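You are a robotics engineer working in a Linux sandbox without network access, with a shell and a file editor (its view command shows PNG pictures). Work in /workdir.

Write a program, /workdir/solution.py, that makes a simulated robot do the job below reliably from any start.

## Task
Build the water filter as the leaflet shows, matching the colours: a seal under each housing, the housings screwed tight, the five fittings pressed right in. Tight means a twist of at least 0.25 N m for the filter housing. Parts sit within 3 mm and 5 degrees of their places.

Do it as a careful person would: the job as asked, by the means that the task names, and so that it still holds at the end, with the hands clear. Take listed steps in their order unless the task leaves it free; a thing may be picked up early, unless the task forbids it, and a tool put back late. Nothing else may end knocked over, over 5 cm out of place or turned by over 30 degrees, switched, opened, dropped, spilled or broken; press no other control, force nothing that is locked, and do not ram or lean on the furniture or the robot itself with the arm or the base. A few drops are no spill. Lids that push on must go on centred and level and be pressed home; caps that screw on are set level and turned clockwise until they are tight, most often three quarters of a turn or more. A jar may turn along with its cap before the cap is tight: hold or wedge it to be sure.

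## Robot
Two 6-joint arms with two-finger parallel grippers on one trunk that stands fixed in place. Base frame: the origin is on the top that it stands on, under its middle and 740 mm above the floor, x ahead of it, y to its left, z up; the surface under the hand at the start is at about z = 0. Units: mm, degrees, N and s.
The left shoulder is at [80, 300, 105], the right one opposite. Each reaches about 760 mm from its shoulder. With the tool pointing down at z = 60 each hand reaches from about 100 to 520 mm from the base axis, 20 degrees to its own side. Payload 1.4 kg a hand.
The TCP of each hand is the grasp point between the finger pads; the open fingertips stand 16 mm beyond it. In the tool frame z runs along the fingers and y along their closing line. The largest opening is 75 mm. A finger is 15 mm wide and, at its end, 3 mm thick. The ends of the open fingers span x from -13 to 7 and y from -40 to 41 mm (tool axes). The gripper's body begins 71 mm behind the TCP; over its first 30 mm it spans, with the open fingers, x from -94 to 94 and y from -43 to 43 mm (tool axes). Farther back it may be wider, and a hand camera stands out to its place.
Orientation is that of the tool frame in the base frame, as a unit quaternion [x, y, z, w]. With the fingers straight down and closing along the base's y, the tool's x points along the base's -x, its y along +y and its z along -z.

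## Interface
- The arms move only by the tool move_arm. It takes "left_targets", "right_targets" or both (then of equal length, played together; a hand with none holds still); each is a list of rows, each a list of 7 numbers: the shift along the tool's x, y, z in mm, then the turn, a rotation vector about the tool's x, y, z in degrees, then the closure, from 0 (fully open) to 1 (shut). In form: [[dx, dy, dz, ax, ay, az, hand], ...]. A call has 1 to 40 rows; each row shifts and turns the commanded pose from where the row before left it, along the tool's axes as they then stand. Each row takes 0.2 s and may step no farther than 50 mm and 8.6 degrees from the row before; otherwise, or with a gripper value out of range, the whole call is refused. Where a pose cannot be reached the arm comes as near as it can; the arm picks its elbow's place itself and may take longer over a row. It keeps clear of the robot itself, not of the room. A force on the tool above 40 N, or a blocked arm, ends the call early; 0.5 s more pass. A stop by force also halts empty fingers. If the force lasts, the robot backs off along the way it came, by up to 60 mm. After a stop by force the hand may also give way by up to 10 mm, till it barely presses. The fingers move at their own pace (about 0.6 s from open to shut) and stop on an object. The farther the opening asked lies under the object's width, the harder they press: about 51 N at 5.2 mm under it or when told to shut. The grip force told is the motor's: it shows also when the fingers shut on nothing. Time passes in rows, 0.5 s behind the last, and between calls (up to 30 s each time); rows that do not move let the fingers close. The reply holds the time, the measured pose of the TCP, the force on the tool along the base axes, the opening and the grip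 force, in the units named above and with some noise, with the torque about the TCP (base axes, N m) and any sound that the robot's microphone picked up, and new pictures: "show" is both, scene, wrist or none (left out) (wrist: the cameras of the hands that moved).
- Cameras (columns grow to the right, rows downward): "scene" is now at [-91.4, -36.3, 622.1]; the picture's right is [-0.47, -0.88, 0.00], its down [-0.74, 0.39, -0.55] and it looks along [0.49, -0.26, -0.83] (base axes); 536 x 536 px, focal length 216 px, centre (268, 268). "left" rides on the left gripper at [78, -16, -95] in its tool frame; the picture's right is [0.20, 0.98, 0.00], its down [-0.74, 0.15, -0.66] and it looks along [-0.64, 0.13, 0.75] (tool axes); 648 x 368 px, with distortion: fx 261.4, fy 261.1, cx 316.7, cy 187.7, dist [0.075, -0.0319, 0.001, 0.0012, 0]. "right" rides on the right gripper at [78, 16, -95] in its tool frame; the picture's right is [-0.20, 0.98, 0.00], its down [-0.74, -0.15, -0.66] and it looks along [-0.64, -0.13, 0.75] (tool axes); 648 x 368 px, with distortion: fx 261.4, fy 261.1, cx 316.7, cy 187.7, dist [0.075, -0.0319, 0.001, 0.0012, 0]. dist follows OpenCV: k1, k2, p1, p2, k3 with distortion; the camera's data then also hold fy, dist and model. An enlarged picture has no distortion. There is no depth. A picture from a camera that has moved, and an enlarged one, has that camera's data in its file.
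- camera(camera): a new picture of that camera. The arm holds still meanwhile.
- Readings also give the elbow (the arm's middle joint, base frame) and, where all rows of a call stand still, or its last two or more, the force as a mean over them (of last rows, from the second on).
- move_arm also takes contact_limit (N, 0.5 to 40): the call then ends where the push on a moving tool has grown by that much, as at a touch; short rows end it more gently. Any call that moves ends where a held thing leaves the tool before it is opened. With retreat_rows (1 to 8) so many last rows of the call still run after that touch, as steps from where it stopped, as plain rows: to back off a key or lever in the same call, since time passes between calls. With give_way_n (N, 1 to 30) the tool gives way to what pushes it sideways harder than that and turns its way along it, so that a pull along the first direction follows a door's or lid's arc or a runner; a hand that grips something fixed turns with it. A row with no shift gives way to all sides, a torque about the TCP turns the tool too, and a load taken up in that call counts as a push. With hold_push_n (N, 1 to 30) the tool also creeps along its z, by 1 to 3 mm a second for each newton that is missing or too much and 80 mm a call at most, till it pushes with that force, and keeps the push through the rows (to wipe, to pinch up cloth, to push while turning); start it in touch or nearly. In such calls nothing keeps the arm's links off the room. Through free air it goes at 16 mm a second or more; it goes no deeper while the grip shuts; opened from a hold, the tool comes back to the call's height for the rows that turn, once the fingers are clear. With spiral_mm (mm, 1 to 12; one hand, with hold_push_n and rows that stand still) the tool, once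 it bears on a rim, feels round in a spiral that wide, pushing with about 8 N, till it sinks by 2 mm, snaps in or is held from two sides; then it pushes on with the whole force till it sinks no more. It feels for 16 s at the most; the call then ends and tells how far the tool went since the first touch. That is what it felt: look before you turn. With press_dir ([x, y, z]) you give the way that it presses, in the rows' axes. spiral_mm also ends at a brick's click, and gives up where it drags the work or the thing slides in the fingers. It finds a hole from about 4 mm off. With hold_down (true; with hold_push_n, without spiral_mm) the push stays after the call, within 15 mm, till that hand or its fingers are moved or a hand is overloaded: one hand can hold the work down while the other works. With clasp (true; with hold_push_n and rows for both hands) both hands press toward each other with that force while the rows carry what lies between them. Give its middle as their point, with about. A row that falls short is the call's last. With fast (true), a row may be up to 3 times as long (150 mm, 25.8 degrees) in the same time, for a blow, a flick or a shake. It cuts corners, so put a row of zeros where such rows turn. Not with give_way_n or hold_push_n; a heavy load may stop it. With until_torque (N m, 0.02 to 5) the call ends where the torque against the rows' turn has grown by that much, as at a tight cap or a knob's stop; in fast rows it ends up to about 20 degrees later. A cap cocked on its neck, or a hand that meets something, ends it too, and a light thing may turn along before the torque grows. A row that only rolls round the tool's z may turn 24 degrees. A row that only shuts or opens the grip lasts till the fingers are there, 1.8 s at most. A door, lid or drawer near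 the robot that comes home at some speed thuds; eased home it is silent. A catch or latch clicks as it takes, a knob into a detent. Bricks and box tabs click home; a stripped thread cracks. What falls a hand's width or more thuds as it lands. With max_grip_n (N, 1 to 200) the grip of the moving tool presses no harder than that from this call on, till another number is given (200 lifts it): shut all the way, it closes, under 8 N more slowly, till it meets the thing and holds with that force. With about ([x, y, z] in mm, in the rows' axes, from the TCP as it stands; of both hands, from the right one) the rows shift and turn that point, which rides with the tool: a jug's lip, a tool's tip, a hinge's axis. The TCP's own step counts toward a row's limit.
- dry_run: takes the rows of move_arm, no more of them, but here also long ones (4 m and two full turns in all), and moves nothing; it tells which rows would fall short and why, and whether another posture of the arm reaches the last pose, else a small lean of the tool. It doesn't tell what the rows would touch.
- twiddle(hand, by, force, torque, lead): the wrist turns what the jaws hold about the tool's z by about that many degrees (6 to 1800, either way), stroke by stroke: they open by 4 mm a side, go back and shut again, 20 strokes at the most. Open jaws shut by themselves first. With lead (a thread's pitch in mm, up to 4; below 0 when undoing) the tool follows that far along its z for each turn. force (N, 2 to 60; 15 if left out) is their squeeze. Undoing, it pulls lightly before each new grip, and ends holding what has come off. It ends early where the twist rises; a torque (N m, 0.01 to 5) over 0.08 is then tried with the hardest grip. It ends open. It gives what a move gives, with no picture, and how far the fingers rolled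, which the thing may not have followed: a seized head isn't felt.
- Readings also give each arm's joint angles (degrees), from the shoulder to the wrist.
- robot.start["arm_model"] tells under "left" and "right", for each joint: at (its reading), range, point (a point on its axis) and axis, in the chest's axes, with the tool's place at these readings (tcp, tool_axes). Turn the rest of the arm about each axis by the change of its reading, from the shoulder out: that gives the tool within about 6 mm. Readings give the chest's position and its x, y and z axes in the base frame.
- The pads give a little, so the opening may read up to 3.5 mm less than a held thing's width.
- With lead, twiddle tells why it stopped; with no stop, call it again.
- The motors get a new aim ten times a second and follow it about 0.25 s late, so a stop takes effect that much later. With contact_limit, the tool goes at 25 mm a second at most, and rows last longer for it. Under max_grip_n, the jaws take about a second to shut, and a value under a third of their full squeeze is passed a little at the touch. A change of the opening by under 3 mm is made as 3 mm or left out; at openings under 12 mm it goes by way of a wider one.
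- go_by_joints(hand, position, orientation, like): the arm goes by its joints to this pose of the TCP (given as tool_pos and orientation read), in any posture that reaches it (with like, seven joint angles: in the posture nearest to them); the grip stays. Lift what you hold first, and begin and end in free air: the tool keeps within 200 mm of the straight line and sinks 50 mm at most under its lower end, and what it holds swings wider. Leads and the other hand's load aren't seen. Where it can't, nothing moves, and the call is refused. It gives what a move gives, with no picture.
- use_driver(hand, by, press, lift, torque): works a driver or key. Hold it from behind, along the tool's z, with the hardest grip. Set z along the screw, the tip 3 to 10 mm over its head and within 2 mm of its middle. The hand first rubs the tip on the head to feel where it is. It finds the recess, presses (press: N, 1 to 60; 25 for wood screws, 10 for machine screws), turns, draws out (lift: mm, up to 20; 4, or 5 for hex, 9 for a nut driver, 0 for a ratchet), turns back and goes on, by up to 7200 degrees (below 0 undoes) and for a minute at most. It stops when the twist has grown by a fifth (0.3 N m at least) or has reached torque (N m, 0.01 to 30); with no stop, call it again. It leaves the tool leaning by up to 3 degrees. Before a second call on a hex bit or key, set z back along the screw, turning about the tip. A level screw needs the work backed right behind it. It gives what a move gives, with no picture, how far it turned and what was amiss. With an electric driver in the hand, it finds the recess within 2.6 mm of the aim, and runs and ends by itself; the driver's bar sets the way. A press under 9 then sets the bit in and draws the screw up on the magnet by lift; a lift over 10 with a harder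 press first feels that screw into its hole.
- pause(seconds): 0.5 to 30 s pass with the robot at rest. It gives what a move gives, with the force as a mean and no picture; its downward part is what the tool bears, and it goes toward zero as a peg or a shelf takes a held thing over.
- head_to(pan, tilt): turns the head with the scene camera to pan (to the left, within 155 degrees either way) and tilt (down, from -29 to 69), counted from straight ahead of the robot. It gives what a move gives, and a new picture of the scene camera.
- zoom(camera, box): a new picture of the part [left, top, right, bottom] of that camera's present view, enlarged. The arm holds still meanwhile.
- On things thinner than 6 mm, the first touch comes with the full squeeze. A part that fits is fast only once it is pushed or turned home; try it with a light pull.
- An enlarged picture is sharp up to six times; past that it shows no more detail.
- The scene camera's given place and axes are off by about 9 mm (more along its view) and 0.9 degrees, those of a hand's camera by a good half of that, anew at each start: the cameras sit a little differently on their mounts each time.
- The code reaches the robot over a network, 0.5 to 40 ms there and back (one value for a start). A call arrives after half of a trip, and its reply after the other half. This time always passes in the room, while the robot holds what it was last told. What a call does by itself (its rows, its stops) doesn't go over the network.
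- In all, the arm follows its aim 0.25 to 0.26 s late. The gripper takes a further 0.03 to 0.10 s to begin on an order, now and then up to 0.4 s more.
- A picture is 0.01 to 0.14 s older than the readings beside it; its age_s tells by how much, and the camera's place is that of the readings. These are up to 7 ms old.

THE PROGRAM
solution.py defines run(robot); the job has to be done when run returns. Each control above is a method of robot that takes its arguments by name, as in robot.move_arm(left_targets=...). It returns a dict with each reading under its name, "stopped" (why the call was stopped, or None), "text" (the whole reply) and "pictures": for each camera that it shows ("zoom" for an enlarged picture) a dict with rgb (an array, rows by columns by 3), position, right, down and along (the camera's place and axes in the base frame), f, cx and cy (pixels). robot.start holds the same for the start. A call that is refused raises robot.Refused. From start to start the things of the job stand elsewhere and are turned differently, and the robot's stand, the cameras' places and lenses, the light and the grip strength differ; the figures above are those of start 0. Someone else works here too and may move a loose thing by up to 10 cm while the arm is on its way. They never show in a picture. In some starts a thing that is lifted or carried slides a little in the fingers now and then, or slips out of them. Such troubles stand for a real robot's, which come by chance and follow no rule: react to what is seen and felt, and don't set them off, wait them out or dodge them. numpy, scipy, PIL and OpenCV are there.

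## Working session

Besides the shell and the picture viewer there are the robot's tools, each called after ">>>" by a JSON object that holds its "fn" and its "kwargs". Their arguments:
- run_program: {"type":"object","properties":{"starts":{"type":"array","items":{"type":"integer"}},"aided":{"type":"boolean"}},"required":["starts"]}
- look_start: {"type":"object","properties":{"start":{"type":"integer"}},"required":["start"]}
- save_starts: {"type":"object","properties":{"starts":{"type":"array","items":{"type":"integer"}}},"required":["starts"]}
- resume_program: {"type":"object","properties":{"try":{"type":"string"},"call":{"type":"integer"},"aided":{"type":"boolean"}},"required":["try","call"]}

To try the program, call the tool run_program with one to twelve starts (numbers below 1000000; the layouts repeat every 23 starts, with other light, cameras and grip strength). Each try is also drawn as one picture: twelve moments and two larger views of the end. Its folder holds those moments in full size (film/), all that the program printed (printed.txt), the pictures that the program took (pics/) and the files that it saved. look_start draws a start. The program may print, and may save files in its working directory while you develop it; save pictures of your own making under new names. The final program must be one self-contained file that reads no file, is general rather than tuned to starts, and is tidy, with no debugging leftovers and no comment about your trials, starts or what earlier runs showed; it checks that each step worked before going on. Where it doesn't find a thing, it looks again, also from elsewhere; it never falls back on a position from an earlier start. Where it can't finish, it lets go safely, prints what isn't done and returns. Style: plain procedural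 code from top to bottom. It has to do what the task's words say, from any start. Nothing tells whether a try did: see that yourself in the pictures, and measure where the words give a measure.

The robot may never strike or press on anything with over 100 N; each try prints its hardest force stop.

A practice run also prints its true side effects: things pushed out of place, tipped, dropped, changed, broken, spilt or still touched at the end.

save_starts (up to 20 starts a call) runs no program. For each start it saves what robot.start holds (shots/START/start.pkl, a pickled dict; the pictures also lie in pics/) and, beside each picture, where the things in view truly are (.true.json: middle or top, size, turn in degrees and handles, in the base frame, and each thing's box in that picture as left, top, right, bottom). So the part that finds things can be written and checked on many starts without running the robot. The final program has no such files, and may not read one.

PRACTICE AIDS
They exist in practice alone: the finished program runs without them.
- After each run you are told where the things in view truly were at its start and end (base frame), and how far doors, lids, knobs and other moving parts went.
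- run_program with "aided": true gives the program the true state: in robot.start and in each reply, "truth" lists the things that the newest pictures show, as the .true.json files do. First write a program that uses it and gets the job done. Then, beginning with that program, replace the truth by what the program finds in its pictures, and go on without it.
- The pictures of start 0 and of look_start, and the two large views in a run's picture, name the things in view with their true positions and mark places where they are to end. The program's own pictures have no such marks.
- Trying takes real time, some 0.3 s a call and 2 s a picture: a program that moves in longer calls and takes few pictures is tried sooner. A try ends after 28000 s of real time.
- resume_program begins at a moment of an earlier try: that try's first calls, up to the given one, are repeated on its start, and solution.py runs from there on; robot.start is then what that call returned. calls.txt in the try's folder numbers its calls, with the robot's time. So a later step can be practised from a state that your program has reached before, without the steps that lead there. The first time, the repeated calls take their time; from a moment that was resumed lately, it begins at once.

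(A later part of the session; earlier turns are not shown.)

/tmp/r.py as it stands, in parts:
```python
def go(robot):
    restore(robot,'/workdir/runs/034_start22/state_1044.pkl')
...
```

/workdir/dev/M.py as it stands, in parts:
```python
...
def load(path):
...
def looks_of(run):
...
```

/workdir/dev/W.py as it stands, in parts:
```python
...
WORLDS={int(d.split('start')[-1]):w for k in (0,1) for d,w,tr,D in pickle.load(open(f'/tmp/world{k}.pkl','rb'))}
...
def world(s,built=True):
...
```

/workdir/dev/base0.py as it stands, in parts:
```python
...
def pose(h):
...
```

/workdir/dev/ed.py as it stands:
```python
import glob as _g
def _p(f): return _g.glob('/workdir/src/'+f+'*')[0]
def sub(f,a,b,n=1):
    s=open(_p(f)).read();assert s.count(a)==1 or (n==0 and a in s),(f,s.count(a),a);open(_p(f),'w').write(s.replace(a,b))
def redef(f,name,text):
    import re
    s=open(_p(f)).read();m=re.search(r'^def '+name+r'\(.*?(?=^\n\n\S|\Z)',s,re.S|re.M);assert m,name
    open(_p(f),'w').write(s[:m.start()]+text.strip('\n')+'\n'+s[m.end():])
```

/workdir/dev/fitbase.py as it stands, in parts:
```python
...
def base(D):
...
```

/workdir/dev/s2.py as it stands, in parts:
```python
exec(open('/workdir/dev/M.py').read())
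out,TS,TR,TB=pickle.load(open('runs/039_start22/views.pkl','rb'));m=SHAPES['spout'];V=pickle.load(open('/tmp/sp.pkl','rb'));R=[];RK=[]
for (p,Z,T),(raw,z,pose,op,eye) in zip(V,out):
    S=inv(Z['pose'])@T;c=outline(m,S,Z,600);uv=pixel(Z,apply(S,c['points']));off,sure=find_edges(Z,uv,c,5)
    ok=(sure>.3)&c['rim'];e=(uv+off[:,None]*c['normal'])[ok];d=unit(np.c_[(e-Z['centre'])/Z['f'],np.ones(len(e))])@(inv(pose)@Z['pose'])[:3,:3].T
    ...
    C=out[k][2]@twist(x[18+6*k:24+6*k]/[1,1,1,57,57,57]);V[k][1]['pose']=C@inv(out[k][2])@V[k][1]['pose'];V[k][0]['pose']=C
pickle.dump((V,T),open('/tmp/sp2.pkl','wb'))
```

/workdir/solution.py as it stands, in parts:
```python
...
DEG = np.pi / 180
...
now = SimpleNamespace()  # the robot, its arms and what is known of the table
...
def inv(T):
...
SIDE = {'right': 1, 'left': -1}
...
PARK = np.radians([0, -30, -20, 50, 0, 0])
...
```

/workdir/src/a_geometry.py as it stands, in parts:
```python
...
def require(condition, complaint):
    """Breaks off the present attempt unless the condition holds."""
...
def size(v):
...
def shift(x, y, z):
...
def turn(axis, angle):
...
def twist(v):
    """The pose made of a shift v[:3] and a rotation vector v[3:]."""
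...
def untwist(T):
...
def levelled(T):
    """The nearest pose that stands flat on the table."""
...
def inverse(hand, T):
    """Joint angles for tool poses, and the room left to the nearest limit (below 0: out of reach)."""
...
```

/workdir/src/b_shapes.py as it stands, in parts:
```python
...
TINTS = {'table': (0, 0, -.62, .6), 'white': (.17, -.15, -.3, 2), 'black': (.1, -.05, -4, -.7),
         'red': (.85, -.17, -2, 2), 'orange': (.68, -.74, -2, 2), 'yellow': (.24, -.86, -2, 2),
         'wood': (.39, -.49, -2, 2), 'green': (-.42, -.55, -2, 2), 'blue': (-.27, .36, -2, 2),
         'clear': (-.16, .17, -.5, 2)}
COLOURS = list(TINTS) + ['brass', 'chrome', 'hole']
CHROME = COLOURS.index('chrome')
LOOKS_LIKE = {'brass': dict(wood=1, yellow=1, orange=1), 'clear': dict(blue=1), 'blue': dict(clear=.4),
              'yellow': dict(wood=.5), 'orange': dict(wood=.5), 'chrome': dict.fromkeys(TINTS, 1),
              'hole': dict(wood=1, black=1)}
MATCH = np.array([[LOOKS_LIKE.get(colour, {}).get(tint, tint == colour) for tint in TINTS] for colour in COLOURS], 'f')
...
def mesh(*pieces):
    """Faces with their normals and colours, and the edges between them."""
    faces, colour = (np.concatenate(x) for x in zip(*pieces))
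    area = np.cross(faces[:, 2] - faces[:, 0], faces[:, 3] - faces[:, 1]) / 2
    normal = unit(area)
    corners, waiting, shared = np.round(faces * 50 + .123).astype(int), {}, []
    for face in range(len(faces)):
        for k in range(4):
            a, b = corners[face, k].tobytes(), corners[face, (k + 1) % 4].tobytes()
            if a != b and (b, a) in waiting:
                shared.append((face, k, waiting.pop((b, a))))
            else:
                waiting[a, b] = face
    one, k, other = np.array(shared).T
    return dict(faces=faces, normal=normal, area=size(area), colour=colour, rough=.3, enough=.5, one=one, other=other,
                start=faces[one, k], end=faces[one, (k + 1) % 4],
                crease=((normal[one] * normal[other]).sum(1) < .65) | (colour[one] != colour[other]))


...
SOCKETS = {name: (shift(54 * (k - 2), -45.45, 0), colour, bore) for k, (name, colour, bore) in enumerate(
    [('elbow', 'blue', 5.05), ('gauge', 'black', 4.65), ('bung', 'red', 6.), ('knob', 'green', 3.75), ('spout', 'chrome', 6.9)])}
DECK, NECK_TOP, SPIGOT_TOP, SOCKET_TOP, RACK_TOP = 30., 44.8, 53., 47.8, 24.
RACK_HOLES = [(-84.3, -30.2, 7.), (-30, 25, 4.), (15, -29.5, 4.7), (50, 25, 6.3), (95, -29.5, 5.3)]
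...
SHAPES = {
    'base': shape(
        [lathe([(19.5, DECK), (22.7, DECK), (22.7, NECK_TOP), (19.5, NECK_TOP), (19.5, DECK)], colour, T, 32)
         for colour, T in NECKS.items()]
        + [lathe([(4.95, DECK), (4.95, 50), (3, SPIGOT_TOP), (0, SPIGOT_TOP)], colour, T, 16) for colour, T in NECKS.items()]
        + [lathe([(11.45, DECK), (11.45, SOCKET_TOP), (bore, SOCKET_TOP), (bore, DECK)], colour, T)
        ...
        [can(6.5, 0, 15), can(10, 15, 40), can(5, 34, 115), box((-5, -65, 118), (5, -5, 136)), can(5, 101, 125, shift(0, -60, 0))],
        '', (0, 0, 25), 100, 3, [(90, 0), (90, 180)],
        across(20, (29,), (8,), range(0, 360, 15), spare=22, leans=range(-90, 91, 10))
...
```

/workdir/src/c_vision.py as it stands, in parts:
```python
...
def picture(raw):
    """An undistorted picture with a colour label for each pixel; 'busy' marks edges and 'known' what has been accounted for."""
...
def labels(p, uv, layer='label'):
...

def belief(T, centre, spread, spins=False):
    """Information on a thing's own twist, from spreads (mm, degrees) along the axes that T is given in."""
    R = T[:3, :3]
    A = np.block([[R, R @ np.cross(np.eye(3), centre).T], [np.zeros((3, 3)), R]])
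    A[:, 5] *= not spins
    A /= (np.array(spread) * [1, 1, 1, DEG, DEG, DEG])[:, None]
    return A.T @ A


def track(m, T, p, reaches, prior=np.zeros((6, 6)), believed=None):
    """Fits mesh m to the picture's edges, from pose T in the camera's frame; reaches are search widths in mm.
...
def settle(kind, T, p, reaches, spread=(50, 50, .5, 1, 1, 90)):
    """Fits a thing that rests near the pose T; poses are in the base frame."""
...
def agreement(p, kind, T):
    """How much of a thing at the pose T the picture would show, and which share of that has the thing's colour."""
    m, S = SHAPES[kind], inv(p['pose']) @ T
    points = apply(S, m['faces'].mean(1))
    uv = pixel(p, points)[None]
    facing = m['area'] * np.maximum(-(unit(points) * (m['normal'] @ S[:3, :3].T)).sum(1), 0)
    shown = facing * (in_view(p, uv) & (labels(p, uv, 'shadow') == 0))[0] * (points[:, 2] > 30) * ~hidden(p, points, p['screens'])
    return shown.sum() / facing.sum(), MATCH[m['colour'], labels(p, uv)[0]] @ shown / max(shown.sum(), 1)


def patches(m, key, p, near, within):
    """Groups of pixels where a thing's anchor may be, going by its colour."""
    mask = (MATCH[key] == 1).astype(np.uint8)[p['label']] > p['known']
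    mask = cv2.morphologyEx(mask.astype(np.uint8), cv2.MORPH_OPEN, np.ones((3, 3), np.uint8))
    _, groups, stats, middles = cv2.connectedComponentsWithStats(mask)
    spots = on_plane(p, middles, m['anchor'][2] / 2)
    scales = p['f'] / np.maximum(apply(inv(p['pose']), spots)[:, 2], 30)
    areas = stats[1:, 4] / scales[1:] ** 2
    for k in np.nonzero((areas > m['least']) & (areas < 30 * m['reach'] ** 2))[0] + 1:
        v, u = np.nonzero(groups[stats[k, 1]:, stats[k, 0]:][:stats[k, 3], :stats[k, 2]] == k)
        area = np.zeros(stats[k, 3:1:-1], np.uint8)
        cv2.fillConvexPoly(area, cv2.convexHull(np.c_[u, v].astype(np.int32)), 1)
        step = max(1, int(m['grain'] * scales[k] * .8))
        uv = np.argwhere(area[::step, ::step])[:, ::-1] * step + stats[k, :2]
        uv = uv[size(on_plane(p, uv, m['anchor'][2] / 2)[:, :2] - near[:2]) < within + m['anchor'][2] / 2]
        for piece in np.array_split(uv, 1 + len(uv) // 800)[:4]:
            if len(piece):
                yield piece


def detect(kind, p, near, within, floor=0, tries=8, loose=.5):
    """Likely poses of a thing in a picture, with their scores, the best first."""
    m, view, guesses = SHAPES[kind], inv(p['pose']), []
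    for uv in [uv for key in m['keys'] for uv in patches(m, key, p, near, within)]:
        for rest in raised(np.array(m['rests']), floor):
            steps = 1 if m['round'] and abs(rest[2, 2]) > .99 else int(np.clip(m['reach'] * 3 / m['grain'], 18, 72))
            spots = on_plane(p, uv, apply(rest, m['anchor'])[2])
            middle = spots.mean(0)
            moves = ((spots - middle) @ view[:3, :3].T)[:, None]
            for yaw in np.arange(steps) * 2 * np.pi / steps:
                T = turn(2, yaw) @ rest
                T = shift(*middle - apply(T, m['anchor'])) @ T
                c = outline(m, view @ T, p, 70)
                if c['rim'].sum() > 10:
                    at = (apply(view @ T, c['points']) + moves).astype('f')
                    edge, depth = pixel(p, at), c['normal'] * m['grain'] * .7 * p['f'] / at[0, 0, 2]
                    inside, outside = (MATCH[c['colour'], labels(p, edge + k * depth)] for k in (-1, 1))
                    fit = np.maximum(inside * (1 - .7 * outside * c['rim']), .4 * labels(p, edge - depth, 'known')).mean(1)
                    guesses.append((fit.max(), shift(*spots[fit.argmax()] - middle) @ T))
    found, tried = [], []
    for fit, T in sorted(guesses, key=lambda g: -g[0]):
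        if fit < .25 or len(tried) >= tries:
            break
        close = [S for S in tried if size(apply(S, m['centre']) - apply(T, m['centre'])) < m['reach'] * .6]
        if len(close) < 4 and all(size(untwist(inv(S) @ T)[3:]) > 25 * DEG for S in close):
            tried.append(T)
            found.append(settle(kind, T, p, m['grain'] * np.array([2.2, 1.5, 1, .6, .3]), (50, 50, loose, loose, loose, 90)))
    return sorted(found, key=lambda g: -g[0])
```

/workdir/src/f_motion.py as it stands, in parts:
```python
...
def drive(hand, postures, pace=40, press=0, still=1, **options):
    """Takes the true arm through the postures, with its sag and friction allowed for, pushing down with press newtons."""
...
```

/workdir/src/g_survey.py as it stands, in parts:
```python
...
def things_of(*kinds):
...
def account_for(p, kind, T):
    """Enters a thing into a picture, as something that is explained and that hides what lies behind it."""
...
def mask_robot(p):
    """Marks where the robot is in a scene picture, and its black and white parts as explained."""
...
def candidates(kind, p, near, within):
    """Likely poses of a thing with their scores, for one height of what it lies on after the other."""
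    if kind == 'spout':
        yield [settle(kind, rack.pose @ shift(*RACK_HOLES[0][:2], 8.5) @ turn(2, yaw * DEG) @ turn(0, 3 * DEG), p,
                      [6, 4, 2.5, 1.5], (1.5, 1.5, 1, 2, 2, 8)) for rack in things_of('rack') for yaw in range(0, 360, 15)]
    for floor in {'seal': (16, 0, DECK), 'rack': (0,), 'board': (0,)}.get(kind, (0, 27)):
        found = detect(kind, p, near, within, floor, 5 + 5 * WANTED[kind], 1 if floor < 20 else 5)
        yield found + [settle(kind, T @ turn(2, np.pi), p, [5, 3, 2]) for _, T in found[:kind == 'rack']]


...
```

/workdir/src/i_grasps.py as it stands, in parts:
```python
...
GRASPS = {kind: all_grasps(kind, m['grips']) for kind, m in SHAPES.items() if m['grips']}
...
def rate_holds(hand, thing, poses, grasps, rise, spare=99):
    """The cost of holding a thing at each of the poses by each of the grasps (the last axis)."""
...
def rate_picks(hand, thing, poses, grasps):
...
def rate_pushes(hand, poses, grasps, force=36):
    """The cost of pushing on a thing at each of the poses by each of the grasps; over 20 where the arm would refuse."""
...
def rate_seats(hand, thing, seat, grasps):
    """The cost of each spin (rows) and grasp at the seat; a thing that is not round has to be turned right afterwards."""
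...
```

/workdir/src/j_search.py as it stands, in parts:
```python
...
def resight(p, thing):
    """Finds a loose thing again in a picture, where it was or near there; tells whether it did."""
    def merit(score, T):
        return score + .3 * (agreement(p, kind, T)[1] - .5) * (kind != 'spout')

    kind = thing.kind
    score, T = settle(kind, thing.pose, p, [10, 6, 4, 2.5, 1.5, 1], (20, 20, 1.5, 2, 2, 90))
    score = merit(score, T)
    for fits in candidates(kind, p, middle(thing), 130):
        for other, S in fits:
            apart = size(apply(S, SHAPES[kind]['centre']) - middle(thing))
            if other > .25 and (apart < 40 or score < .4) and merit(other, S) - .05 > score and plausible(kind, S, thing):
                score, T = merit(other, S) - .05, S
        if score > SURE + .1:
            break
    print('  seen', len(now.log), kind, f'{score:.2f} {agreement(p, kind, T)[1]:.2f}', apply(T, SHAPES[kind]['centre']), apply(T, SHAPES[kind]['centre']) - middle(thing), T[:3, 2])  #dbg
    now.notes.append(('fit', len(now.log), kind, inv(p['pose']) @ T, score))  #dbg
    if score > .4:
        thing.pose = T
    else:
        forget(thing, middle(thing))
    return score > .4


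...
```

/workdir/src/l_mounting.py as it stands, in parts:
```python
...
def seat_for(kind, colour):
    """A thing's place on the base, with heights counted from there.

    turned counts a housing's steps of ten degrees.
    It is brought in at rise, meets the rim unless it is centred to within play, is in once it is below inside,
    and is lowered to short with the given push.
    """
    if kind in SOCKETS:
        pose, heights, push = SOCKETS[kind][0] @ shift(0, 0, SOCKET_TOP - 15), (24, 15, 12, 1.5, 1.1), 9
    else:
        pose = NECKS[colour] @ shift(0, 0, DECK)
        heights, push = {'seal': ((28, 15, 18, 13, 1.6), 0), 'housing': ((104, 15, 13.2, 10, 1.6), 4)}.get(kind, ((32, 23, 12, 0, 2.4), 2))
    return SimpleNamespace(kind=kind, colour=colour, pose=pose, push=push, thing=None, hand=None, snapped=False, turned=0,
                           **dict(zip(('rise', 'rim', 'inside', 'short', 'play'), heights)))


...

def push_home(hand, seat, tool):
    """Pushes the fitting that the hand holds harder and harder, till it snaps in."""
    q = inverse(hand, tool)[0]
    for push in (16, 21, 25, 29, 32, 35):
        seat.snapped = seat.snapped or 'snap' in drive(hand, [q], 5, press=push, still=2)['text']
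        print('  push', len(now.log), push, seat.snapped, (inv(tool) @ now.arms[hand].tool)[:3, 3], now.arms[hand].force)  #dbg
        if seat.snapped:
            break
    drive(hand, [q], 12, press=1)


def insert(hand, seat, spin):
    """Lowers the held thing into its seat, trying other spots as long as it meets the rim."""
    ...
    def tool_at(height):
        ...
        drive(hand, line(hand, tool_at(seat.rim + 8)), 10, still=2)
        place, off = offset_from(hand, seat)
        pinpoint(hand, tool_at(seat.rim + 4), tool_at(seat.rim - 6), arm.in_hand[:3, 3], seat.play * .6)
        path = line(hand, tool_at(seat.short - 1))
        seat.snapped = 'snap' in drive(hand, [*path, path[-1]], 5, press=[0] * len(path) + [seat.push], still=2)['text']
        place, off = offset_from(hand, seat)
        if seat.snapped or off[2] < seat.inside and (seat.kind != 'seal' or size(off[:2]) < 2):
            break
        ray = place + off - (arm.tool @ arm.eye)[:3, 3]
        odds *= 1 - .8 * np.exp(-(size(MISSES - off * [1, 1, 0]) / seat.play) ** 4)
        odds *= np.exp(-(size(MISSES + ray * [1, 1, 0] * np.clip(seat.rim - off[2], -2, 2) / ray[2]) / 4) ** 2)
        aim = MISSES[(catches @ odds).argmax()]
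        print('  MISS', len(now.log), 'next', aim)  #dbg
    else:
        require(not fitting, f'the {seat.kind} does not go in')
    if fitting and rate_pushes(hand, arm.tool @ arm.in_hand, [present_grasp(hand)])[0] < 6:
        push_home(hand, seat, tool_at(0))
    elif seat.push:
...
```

```bash
cd /workdir; cat > /tmp/e.py <<'E'
exec(open('/workdir/dev/ed.py').read())
sub('b',"COLOURS = list(TINTS) + ['brass', 'chrome', 'hole']","COLOURS = list(TINTS) + ['brass', 'grey', 'hole', 'chrome']")
sub('b',"'chrome': dict.fromkeys(TINTS, 1),","'grey': dict.fromkeys(TINTS, 1),")
sub('b',"('spout', 'chrome', 6.9)","('spout', 'grey', 6.9)")
sub('b',"crease=((normal[one] * normal[other]).sum(1) < .65) | (colour[one] != colour[other]))","crease=((normal[one] * normal[other]).sum(1) < .65) & (colour[one] != CHROME) | (colour[one] != colour[other]))")
sub('b',"'', (0, 0, 25), 100, 3, [(90, 0), (90, 180)],","'chrome', (0, 0, 25), 500, 4, [(93, 0), (93, 180)],")
redef('c','find_edges','''
def likeness(p, colour, uv):
    """How well the pixels uv suit the colours; chrome is told by the many edges of what it mirrors."""
    return labels(p, uv, 'busy') if colour.min() == CHROME else MATCH[colour, labels(p, uv)]


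def find_edges(p, uv, c, reach):
    """For each point of an outline: the offset to the likeliest edge across it, and how sure that is."""
    h, chrome = max(.5, reach / 14), c['colour'].min() == CHROME
    s = np.arange(-reach - 2 * h, reach + 2.1 * h, h)
    line = (uv[:, None] + c['normal'][:, None] * s[:, None]).astype('f')
    aside = (c['normal'][:, None, ::-1] * [1, -1]).astype('f')
    values = sum(cv2.remap(p['image'], line + k * aside, None, cv2.INTER_LINEAR, borderMode=cv2.BORDER_REPLICATE) for k in (-1, 0, 1))
    slope = size(values[:, 2:] - values[:, :-2]) / (6 * h)
    depth = c['normal'][:, None] * (4 if chrome else max(2, reach / 5))
    inside, outside = (likeness(p, c['colour'][:, None], line[:, 2:-2] + k * depth) for k in (-1, 1))
    if chrome:
        fit = (.3 + inside) * (1.1 - outside) ** 2 / np.sqrt(np.maximum(slope[:, 1:-1], 6))
        inside = (.6 + .4 * inside) * (1 - .6 * outside)
    else:
        fit = (.12 + .88 * inside) * (1 - .4 * outside * c['rim'][:, None])
    peak = (slope[:, 1:-1] >= slope[:, :-2]) & (slope[:, 1:-1] > slope[:, 2:])
    best = (np.sqrt(slope[:, 1:-1]) * peak * fit * np.exp(-(s[2:-2] / reach) ** 2)).argmax(1)
    row = np.arange(len(best))
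    before, at, after = (slope[row, best + k] for k in range(3))
    offset = s[best + 2] + h * np.clip(.5 * (before - after) / np.minimum(before - 2 * at + after, -1e-6), -1, 1)
    return offset, np.clip((at - 1.2) / 4, 0, 1) * peak[row, best] * (.2 + .8 * inside[row, best])
''')
sub('c',"MATCH[m['colour'], labels(p, uv)[0]] @ shown","likeness(p, m['colour'], uv)[0] @ shown")
sub('c','''    mask = (MATCH[key] == 1).astype(np.uint8)[p['label']] > p['known']
    mask = cv2.morphologyEx(mask.astype(np.uint8), cv2.MORPH_OPEN, np.ones((3, 3), np.uint8))
''','''    mask = (p['busy'] > .6 if key == CHROME else (MATCH[key] == 1)[p['label']]) > p['known']
    mask = cv2.morphologyEx(mask.astype(np.uint8), cv2.MORPH_OPEN, np.ones((8, 8) if key == CHROME else (3, 3), np.uint8))
''')
sub('c',"inside, outside = (MATCH[c['colour'], labels(p, edge + k * depth)] for k in (-1, 1))","inside, outside = (likeness(p, c['colour'], edge + k * depth) for k in (-1, 1))")
sub('g','''        yield [settle(kind, rack.pose @ shift(*RACK_HOLES[0][:2], 8.5) @ turn(2, yaw * DEG) @ turn(0, 3 * DEG), p,
                      [6, 4, 2.5, 1.5], (1.5, 1.5, 1, 2, 2, 8)) for rack in things_of('rack') for yaw in range(0, 360, 15)]
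''','''        for rack in things_of('rack'):
            score, T = settle('rack', rack.pose, dict(p, screens=p['screens'][:1]), [10, 6, 4, 2, 1], (20, 20, 2, .5, .5, 9))
            hole = (T if score > .4 else rack.pose) @ shift(*RACK_HOLES[0][:2], 8)
            yield [settle(kind, hole @ turn(2, yaw * DEG) @ turn(0, 3 * DEG), p, [6, 4, 2.5, 1.5], (.5, .5, .3, .5, .5, 8))
                   for yaw in range(0, 360, 15)]
''')
sub('j',"return score + .3 * (agreement(p, kind, T)[1] - .5) * (kind != 'spout')","return score + .3 * (agreement(p, kind, T)[1] - .5)")
sub('j',"    score = merit(score, T)\n","    score = merit(score, T) - .2 * (kind == 'spout')\n")
sub('l',"(24, 15, 12, 1.5, 1.1), 9","(24, 15, 9.5, 1.5, 1.1), 9")
redef('l','push_home','''
def push_home(hand, seat, tool):
    """Pushes the fitting that the hand holds harder and harder, till it snaps in."""
    arm, q, push = now.arms[hand], inverse(hand, tool)[0], 16
    for _ in range(7):
        seat.snapped = seat.snapped or 'snap' in drive(hand, [q], 5, press=push, still=2)['text']
        print('  push', len(now.log), f'{push:.0f}', seat.snapped, (inv(tool) @ now.arms[hand].tool)[:3, 3], now.arms[hand].force)  #dbg
        if seat.snapped or size(arm.force) > 35 or push > 36:
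            break
        push += min(4.5, 36.5 - size(arm.force))
    drive(hand, [q], 12, press=1)
''')
sub('l','''        ray = place + off - (arm.tool @ arm.eye)[:3, 3]
''','''        require(off[2] < seat.rim + 7, f'something is in the way of the {seat.kind}')
        drive(hand, line(hand, tool_at(seat.rim + 3)), 10)
        ray = place + off - (arm.tool @ arm.eye)[:3, 3]
''')
E
python /tmp/e.py; cat > dev/s3.py <<'E'
exec(open('dev/M.py').read())
cv2.setNumThreads(1)
S=pickle.load(open('/tmp/surv.pkl','rb'))
for d,raw,tr in S:
    p=picture(raw)
    now.arms={h:SimpleNamespace(q=PARK) for h in SIDE};now.things=[];now.hints=[];now.wall=-900;now.fields=[]
    sc,T=detect('base',p,np.array([280,-200]),400,loose=3)[0]
    now.base=B=levelled(T);p['pose']=B@inv(T)@p['pose'];mask_robot(p);account_for(p,'base',B)
    T=max(next(candidates('rack',p,B[:3,3],520)),key=lambda f:f[0])[1];now.things=[SimpleNamespace(kind='rack',pose=T)];account_for(p,'rack',T)
    t0=time.time();o=[sorted(f,key=lambda f:-f[0])[:4] for f in candidates('spout',p,B[:3,3],520)]
    print(d[-8:],'%.2f'%sc,[('%.2f'%s,round(untwist(inv(T)@S)[5]/DEG)) for s,S in o[0]],['%.2f'%f[0][0] for f in o[1:] if f],'%.0fs'%(time.time()-t0),flush=True)
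E
python dev/s3.py & python dev/s1.py | cut -c1-60; wait
```

```text
0.68 0.81 [ 1.13 -2.26 -2.56 -0.09 -1.2  -1.07] [ 2.03 -1.96
0.44 0.65 [ 1.46 -2.48 -0.33 -0.05  0.19  0.41] [ 2.02 -3.85
0.51 0.59 [-1.16 -2.17  0.15 -0.54  0.15 -2.24] [ 0.91 -2.35
0.58 0.66 [ 0.44 -2.86 -1.08  0.53 -1.13  1.11] [ 1.   -2.31
0.64 0.68 [-0.4  -1.82 -1.25 -0.45 -0.44 -2.16] [ 1.55 -2.3 
0.63 0.68 [-0.5  -3.69 -0.66 -0.6  -0.32 -0.64] [ 1.26 -2.3 
0.66 0.68 [-0.91 -3.21 -0.79 -0.55 -0.7  -2.16] [ 0.84 -2.71
0.58 0.65 [-0.85 -2.82 -0.02 -0.67 -0.42 -1.25] [ 1.06 -2.1 
0.64 0.72 [ 0.57 -2.95 -1.83 -0.54 -0.94 -4.27] [ 2.51 -3.05
0.66 0.62 [-0.17 -2.84 -1.31 -1.12  0.08 -1.39] [ 2.01 -3.08
0.64 0.70 [ 0.3  -2.79 -0.65 -1.08 -1.15 -0.89] [ 1.77 -2.22
0.67 0.74 [ 0.61 -2.77 -1.83 -0.09 -0.93 -0.13] [ 2.28 -1.87
8_start0 0.81 [('0.69', -90), ('0.37', -106), ('0.36', -77), ('0.29', -62)] ['0.32', '0.34'] 11s
_start13 0.76 [('0.52', -90), ('0.32', -107), ('0.29', -74), ('0.25', -30)] ['0.32', '0.33'] 3s
8_start2 0.85 [('0.70', -90), ('0.39', -80), ('0.38', -99), ('0.34', -118)] ['0.37', '0.44'] 12s
8_start4 0.75 [('0.25', -88), ('0.17', -150), ('0.17', -105), ('0.16', 103)] ['0.35', '0.34'] 4s
9_start1 0.78 [('0.58', -90), ('0.35', -73), ('0.32', -60), ('0.28', -107)] ['0.31', '0.33'] 11s
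_start10 0.85 [('0.67', -90), ('0.34', -104), ('0.33', -76), ('0.30', -121)] ['0.31', '0.36'] 16s
_start12 0.81 [('0.62', -89), ('0.39', -79), ('0.36', -105), ('0.30', -62)] ['0.36', '0.32'] 15s
_start14 0.75 [('0.52', -90), ('0.33', -73), ('0.29', -104), ('0.29', -61)] ['0.33', '0.33'] 15s
_start17 0.82 [('0.66', -90), ('0.38', -102), ('0.32', -77), ('0.31', -121)] ['0.29', '0.30'] 14s
_start19 0.77 [('0.49', -90), ('0.31', -76), ('0.30', -105), ('0.23', -62)] ['0.37', '0.35'] 6s
_start20 0.82 [('0.56', -89), ('0.32', -108), ('0.31', -76), ('0.25', -122)] ['0.41', '0.29'] 15s
_start22 0.80 [('0.58', -89), ('0.33', -73), ('0.31', -107), ('0.30', -59)] ['0.37', '0.37'] 6s
9_start3 0.78 [('0.54', -89), ('0.37', -107), ('0.36', -77), ('0.30', -61)] ['0.40', '0.35'] 5s
9_start8 0.78 [('0.48', -90), ('0.29', -72), ('0.26', -107), ('0.25', -61)] ['0.28', '0.30'] 10s
```

```bash
cd /workdir; cat > /tmp/e.py <<'E'
exec(open('/workdir/dev/ed.py').read())
sub('g','''            yield [settle(kind, hole @ turn(2, yaw * DEG) @ turn(0, 3 * DEG), p, [6, 4, 2.5, 1.5], (.5, .5, .3, .5, .5, 8))
                   for yaw in range(0, 360, 15)]
''','''            fits = [settle(kind, hole @ turn(2, yaw * DEG) @ turn(0, 3 * DEG), p, [6, 4, 2.5, 1.5], (.5, .5, .3, .5, .5, 8))
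                    for yaw in range(0, 360, 15)]
            yield [(1.18 * score, T) for score, T in fits]
''')
E
python /tmp/e.py; python dev/resume.py 038_start22 1123
```

```text
2108 lines
038_start22 1123
```

>>> {"fn": "resume_program", "kwargs": {"try": "038_start22", "call": 1123}}

```text
start 22: the program ran to its end; ended at 2853 s after 106 calls; force stops 0; side effects: none; picture: runs/040_start22/film.png
truly, at the start (base frame, mm): filter base middle [293.0, -115.0, 27.0], turned -90.0 degrees; seal ring middle [426.0, -28.0, 19.0], turned 90.0 degrees; sediment cartridge middle [138.0, -73.0, 48.0], turned 131.0 degrees; seal ring middle [426.0, -115.0, 19.0], turned 90.0 degrees; carbon cartridge middle [512.0, 23.0, 48.0], turned 30.0 degrees; seal ring middle [426.0, -202.0, 19.0], turned 90.0 degrees; resin cartridge middle [273.0, 86.0, 48.0], turned -132.0 degrees; filter housing middle [144.0, 61.0, 28.0], turned -22.0 degrees; filter housing middle [362.0, 106.0, 28.0], turned 146.0 degrees; filter housing middle [475.0, 154.0, 28.0], turned 40.0 degrees; inlet elbow middle [499.0, -261.0, 8.0], turned -90.0 degrees; pressure gauge middle [609.0, -357.0, 19.0], turned -109.0 degrees; drain bung middle [494.0, -111.0, 11.0], turned -88.0 degrees; tap knob middle [413.0, -408.0, 15.0], turned -66.0 degrees; swan spout middle [258.0, -360.0, 75.0], turned -90.0 degrees; pilot nozzle middle [398.0, 300.0, 38.0], turned 90.0 degrees
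truly, at the end (base frame, mm): filter base middle [292.0, -114.0, 27.0], turned -90.0 degrees; sediment cartridge middle [321.0, -27.0, 78.0], turned 91.0 degrees; seal ring middle [322.0, -201.0, 32.0], turned 23.0 degrees; carbon cartridge middle [322.0, -114.0, 78.0], turned 24.0 degrees; resin cartridge middle [323.0, -201.0, 78.0], turned -48.0 degrees; filter housing middle [322.0, -114.0, 88.0], turned 176.0 degrees; filter housing middle [322.0, -27.0, 88.0], turned 54.0 degrees; filter housing middle [323.0, -201.0, 88.0], turned -79.0 degrees; inlet elbow middle [238.0, -6.0, 54.0], turned -90.0 degrees; pressure gauge middle [246.0, -60.0, 52.0], turned -125.0 degrees; drain bung middle [246.0, -114.0, 49.0], turned -156.0 degrees; tap knob middle [413.0, -408.0, 15.0], turned -66.0 degrees; swan spout middle [218.0, -220.0, 106.0], turned -92.0 degrees
the spout does not sit right
the right hand did not get to its place
the right hand did not get to its place
no spout is to be found
the spout cannot be reached
the spout cannot be reached
Not done: spout
 calls 1229 cpu 126
```

```bash
cd /workdir; grep -v "search" runs/040_start22/trace.txt | cut -c1-170 | head -120
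```

```text
PLAN 1124 spout 3.9 right [ 277.  -363.1   34.8]   [-0.2  0.  -1. ] [ 17.4   0.  101.5] [-26.3   0.   -9.5]
  seen 1128 spout 0.74 0.69 [ 273.1 -365.6   34.5] [-3.9 -2.6 -0.4] [-0.  0.  1.]
  at 1131 [-0.2  0.9  0.5] [0.5 1.1 0.8]
  grip 1132 8.3 9.4 [-0.3  1.   0.5] [ 0.  -1.   1.7]
  held 1134 0.51 [-1.2  0.4  2.4] 1.8 8.3
SEAT 1134 spout 0.1 0
== 1134 held spout cpu 6 t 2486
  held 1136 0.34 [-2.5 -0.9  2.4] 1.4 8.3
  off 1136 base 0.62 [-1.5  0.  -0.1] [ 7.   0.5 24.7] [-1.  -0.5] [-0.8  1.   1. ]
  held 1138 0.45 [ 1.9  0.2 -2.1] 1.0 8.3
  off 1138 base 0.76 [-1.8  0.4  0.5] [ 2.3  0.3 22.2] [-0.8  0.2] [ 0.1 -0.6  1.7]
  held 1144 0.34 [ 2.   4.2 -3.1] 3.0 8.3
  off 1144 base 0.65 [-2.1  0.1 -0.5] [-2.1 -1.1  7.7] [-0.9  2.9] [-2.4 -1.   9.7]
  push 1145 16 False [ 1.7 -1.2 -6.1] [-0.5  2.  20.7]
  push 1146 20 False [ 1.8 -1.6 -3.3] [-2.2 -0.6 23.7]
  push 1147 25 False [ 2.8 -2.  -2.5] [-0.9 -0.1 26.5]
  push 1148 30 False [ 2.8 -2.5 -2.2] [-1.6  1.7 31.9]
  push 1149 34 False [ 2.8 -2.5 -1.9] [-1.3  2.7 36.8]
  measured 1153 0.38 base 0.54 [-0.6 -1.1  8.3 -2.6  1.1 -1.4]
  seen 1154 spout 0.15 0.71 [ 233.4 -222.3   64.1] [-2.8  4.9  0.5] [ 0.  -0.1  1. ]
Setback: the spout does not sit right
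   at 1154 ['mount']
  travel 1171 76.9 [ 2.1 16.  29.9]
Setback: the right hand did not get to its place
   at 1171 ['travel']
  travel 1191 25.6 [ 2.4  1.7 10.7]
Setback: the right hand did not get to its place
   at 1191 ['travel']
Setback: no spout is to be found
   at 1202 ['mount', 'bring', 'fetch']
  travel 1221 7.1 [ 0.2 -1.8  1.6]
  found spout 0.55 [412.  385.2  10.6] [-1.   0.1 -0.1]
Setback: the spout cannot be reached
   at 1223 ['mount', 'bring', 'fetch']
Setback: the spout cannot be reached
   at 1224 ['mount', 'bring', 'fetch']
Setback: the spout cannot be reached
   at 1225 ['mount', 'bring', 'fetch']
Setback: the spout cannot be reached
   at 1226 ['mount', 'bring', 'fetch']
Setback: the spout cannot be reached
   at 1227 ['mount', 'bring', 'fetch']
Setback: the spout cannot be reached
   at 1228 ['mount', 'bring', 'fetch']
Setback: giving up on the spout
   at 1228 ['build', 'persist']
Not done: spout
Not done: knob
```

```bash
cd /workdir; python dev/fits.py 040 1134 1136 1144 1153
```

```text
(no output)
```

View /tmp/a.png

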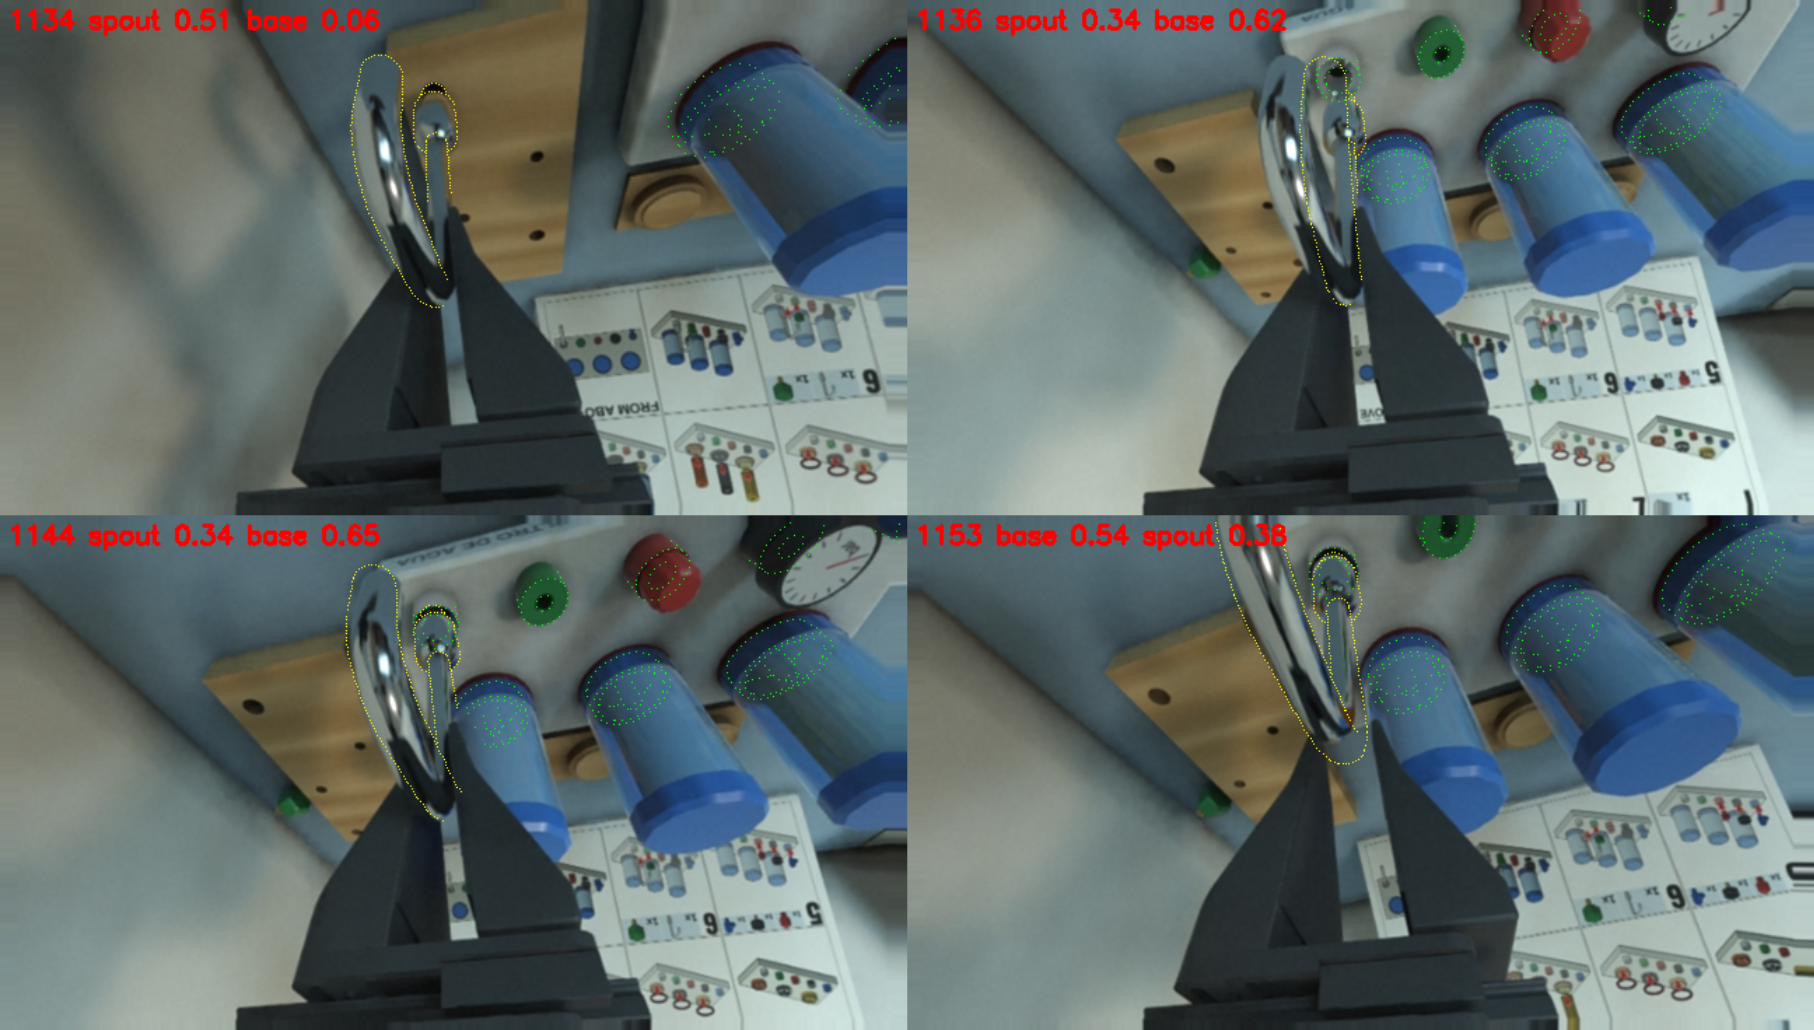

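```bash
cd /workdir; cat > dev/s4.py <<'E'
exec(open('/workdir/dev/M.py').read());cv2.setNumThreads(1)
m=SHAPES['spout'];V,T=pickle.load(open('/tmp/sp2.pkl','rb'));T=T@shift(0,0,127.49-131.3)
H={}
for run,ns in (('038',(1134,1136,1138,1141)),('040',(1134,1136,1138,1144))):
    log,notes=pickle.load(open(f'runs/{run}_start22/log.pkl','rb'));f0=[n[3] for n in notes if n[0]=='fit' and n[2]=='spout' and n[1]==1134][0]
    ps=[p for p in looks_of(run) if p['n'] in ns];H[run]=(ps,f0)
src=open('src/c_vision.py').read();src=src[src.index('def find_edges'):src.index('def belief')]
def variant(a,cap,pw,pen,d):
    exec(src.replace("(1.1 - outside) ** 2 / np.sqrt(np.maximum(slope[:, 1:-1], 6))",f"({a} - outside) ** {pw} / np.sqrt(np.maximum(slope[:, 1:-1], {cap}))").replace("1 - .6 * outside",f"1 - {pen} * outside").replace("4 if chrome",f"{d} if chrome"),globals())
for v in [(1.1,6,2,.6,4),(1.4,6,2,.3,4),(1.4,12,2,.3,4),(1.3,12,1,.3,4),(2,20,1,.3,4),(1.4,12,2,.3,3),(1.15,12,2,.3,3)][int(sys.argv[1])::2]:
  for reaches in ([6,4,2.5,1.5,1],[3,2,1.5,1,.7]):
    variant(*v);R=np.random.default_rng(1);o=f'{v} {reaches[0]}: '
    for run,(ps,f0) in H.items():
        E=[];eye=ps[0]['note'][4];ref=track(m,f0,ps[0],[2,1.5,1,1,.7,.7])[0]
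        for p in ps:
            for _ in range(8):
                S=eye@ref;S=twist(R.normal(0,[1.5,.5,1.5,.01,.025,.01]))@S
                G,s,_=track(m,inv(eye)@S,p,reaches,belief(S,m['centre'],(3,1,3,2,6,2),True));E.append([*untwist(inv(ref)@G)[[0,1,2,5]]*[1,1,1,57],s])
        E=np.array(E);o+=f'{run} {np.sqrt((E[:,:4]**2).mean(0)).round(1)} s {np.quantile(E[:,4],[.1,.5])} | '
    E=[]
    for p,Z,_ in V:
        for _ in range(3):
            S=T@twist(R.normal(0,[.5,.5,1.5,.005,.005,.05]));s,G=settle('spout',S,p,reaches,(.5,.5,4,1,1,20));E.append([*untwist(inv(T)@G)[[2,5]]*[1,57],s])
    E=np.array(E);print(o,'rack',np.sqrt((E[:,:2]**2).mean(0)).round(1),np.quantile(E[:,2],[.1,.5]),flush=True)
E
(python dev/s4.py 0 > /tmp/o0 2>&1 & python dev/s4.py 1 > /tmp/o1 2>&1; wait); cat /tmp/o0 /tmp/o1
```

```text
(1.1, 6, 2, 0.6, 4) 6: 038 [1.  4.8 1.5 1.5] s [0.31 0.43] | 040 [1.1 3.4 1.8 2.7] s [0.3  0.37] |  rack [0.8 1.6] [0.45 0.53]
(1.1, 6, 2, 0.6, 4) 3: 038 [0.7 2.9 1.2 0.7] s [0.44 0.48] | 040 [0.8 3.3 1.1 0.5] s [0.4  0.47] |  rack [1.1 2.4] [0.42 0.5 ]
(1.4, 12, 2, 0.3, 4) 6: 038 [0.9 4.1 1.1 1.2] s [0.38 0.53] | 040 [0.9 2.9 1.4 2.4] s [0.37 0.5 ] |  rack [0.8 1.4] [0.52 0.58]
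(1.4, 12, 2, 0.3, 4) 3: 038 [0.4 2.6 0.9 0.7] s [0.51 0.58] | 040 [0.7 3.1 1.  0.6] s [0.48 0.56] |  rack [1.2 2.4] [0.48 0.55]
(2, 20, 1, 0.3, 4) 6: 038 [0.8 2.6 0.8 1.2] s [0.42 0.56] | 040 [0.7 2.9 1.  0.7] s [0.47 0.54] |  rack [1.1 2.1] [0.5  0.58]
(2, 20, 1, 0.3, 4) 3: 038 [0.5 2.8 0.9 0.5] s [0.52 0.6 ] | 040 [0.6 3.1 1.  0.7] s [0.47 0.56] |  rack [1.2 2.4] [0.5  0.55]
(1.15, 12, 2, 0.3, 3) 6: 038 [0.9 4.1 1.1 1.1] s [0.39 0.51] | 040 [0.7 2.8 1.2 1.2] s [0.4  0.49] |  rack [0.8 1.6] [0.51 0.57]
(1.15, 12, 2, 0.3, 3) 3: 038 [0.5 2.9 1.1 0.4] s [0.51 0.59] | 040 [0.7 3.1 1.1 0.5] s [0.49 0.56] |  rack [1.1 2.9] [0.47 0.54]
(1.4, 6, 2, 0.3, 4) 6: 038 [1.  4.2 1.5 1. ] s [0.41 0.52] | 040 [0.9 3.  1.4 2.4] s [0.37 0.47] |  rack [0.8 1.6] [0.52 0.58]
(1.4, 6, 2, 0.3, 4) 3: 038 [0.4 2.7 0.8 0.6] s [0.48 0.58] | 040 [0.8 3.3 0.9 0.6] s [0.47 0.54] |  rack [1.1 2.4] [0.5  0.54]
(1.3, 12, 1, 0.3, 4) 6: 038 [0.7 3.2 1.  1. ] s [0.42 0.55] | 040 [0.7 3.  1.  0.8] s [0.43 0.52] |  rack [0.9 1.5] [0.51 0.58]
(1.3, 12, 1, 0.3, 4) 3: 038 [0.4 2.7 0.9 0.4] s [0.56 0.6 ] | 040 [0.7 3.3 1.  0.5] s [0.47 0.56] |  rack [1.2 2.7] [0.49 0.55]
(1.4, 12, 2, 0.3, 3) 6: 038 [0.9 3.8 1.1 1.3] s [0.39 0.52] | 040 [0.7 2.7 1.  0.7] s [0.42 0.51] |  rack [0.8 1.5] [0.51 0.58]
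(1.4, 12, 2, 0.3, 3) 3: 038 [0.3 2.8 0.8 0.4] s [0.56 0.6 ] | 040 [0.8 3.  1.  0.5] s [0.5  0.55] |  rack [1.1 2.8] [0.48 0.55]
```

```bash
cd /workdir; cat > dev/s5.py <<'E'
exec(open('/workdir/dev/W.py').read())
G=GRASPS['spout'];Hh=np.array([round(float((g.tool@(0,0,8 if g.width>15 else 3,1))[2])) for g in G]);own=np.array([g.cost for g in G]);L=np.array([np.degrees(np.arctan2(size(g.tool[:2,2]),-g.tool[2,2])) for g in G])
for s in sorted(WORLDS)[int(sys.argv[1])::2]:
    world(s);out=f'{s}: '
    for t in things_of('bung','gauge','elbow'): t.seat=seat_for(t.kind,None);t.pose=now.base@t.seat.pose
    t=things_of('spout')[0];seat=seat_for('spout',None)
    c=np.min([rate_picks(h,t,t.pose,G).min(0)+rate_seats(h,t,seat,G).min(0)-own for h in SIDE],0)
    for h in np.unique(Hh): k=np.where(Hh==h,c,np.inf).argmin();out+=f'{h}:{c[k] if Hh[k]==h else np.inf:.1f}({L[k]:.0f}) '
    t.pose=now.base@seat.pose@shift(0,0,5.5);c=np.min([(rate_holds(h,t,t.pose[None],G,0)+rate_pushes(h,t.pose[None],G))[0] for h in SIDE],0);out+='| press '
    for h in np.unique(Hh): k=np.where(Hh==h,c,np.inf).argmin();out+=f'{h}:{c[k] if Hh[k]==h else np.inf:.1f}({L[k]:.0f}) '
    print(out,flush=True)
E
(python dev/s5.py 0 > /tmp/o0 2>&1 & python dev/s5.py 1 > /tmp/o1 2>&1; wait); cat /tmp/o0 /tmp/o1
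```

```text
0: 29:12.1(30) 56:6.5(15) 72:6.6(15) 85:9.6(0) 100:7.1(10) | press 29:5.9(50) 56:5.0(15) 72:6.2(15) 85:0.4(20) 100:0.0(10) 
2: 29:10.6(30) 56:6.2(15) 72:6.3(15) 85:inf(90) 100:inf(90) | press 29:4.7(20) 56:2.3(15) 72:4.0(15) 85:0.4(20) 100:0.0(10) 
4: 29:8.6(20) 56:5.6(15) 72:6.0(15) 85:8.1(10) 100:inf(90) | press 29:2.9(20) 56:3.6(30) 72:1.4(30) 85:1.0(20) 100:1.3(20) 
10: 29:12.6(30) 56:6.1(15) 72:6.6(15) 85:13.8(10) 100:14.0(0) | press 29:5.1(20) 56:2.7(15) 72:4.2(15) 85:0.4(20) 100:0.0(10) 
13: 29:16.8(30) 56:4.3(15) 72:5.3(15) 85:4.5(10) 100:4.9(10) | press 29:5.0(40) 56:4.9(30) 72:0.1(15) 85:0.5(20) 100:0.3(10) 
17: 29:12.7(30) 56:6.3(15) 72:6.6(15) 85:15.5(10) 100:13.7(0) | press 29:9.2(20) 56:4.7(15) 72:3.9(15) 85:0.3(20) 100:0.1(10) 
20: 29:16.0(30) 56:4.7(15) 72:5.0(15) 85:3.3(10) 100:0.4(10) | press 29:2.9(20) 56:1.8(15) 72:2.9(15) 85:1.6(10) 100:0.0(10) 
1: 29:7.8(20) 56:5.0(15) 72:6.0(15) 85:0.6(20) 100:0.1(10) | press 29:2.3(20) 56:1.6(15) 72:2.1(15) 85:0.4(20) 100:0.0(10) 
3: 29:10.8(30) 56:4.8(15) 72:5.6(15) 85:3.0(10) 100:0.1(10) | press 29:2.5(20) 56:1.7(15) 72:2.4(15) 85:1.6(10) 100:0.0(10) 
8: 29:8.6(20) 56:4.3(15) 72:4.2(15) 85:4.0(20) 100:4.2(20) | press 29:4.6(30) 56:3.7(30) 72:1.1(15) 85:0.5(20) 100:0.7(20) 
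12: 29:8.9(20) 56:4.7(15) 72:5.2(15) 85:6.8(10) 100:7.3(0) | press 29:2.6(20) 56:1.6(15) 72:2.2(15) 85:0.5(20) 100:0.0(10) 
14: 29:9.1(20) 56:4.6(15) 72:5.2(15) 85:0.7(20) 100:0.1(10) | press 29:2.2(20) 56:1.6(15) 72:2.1(15) 85:0.5(20) 100:0.0(10) 
19: 29:10.0(20) 56:4.7(15) 72:5.3(15) 85:4.6(10) 100:5.0(10) | press 29:5.0(40) 56:6.3(60) 72:0.2(15) 85:0.5(20) 100:0.5(20) 
22: 29:9.2(20) 56:4.7(15) 72:5.2(15) 85:0.7(20) 100:0.1(10) | press 29:2.3(20) 56:1.6(15) 72:2.1(15) 85:0.4(20) 100:0.0(10) 
```

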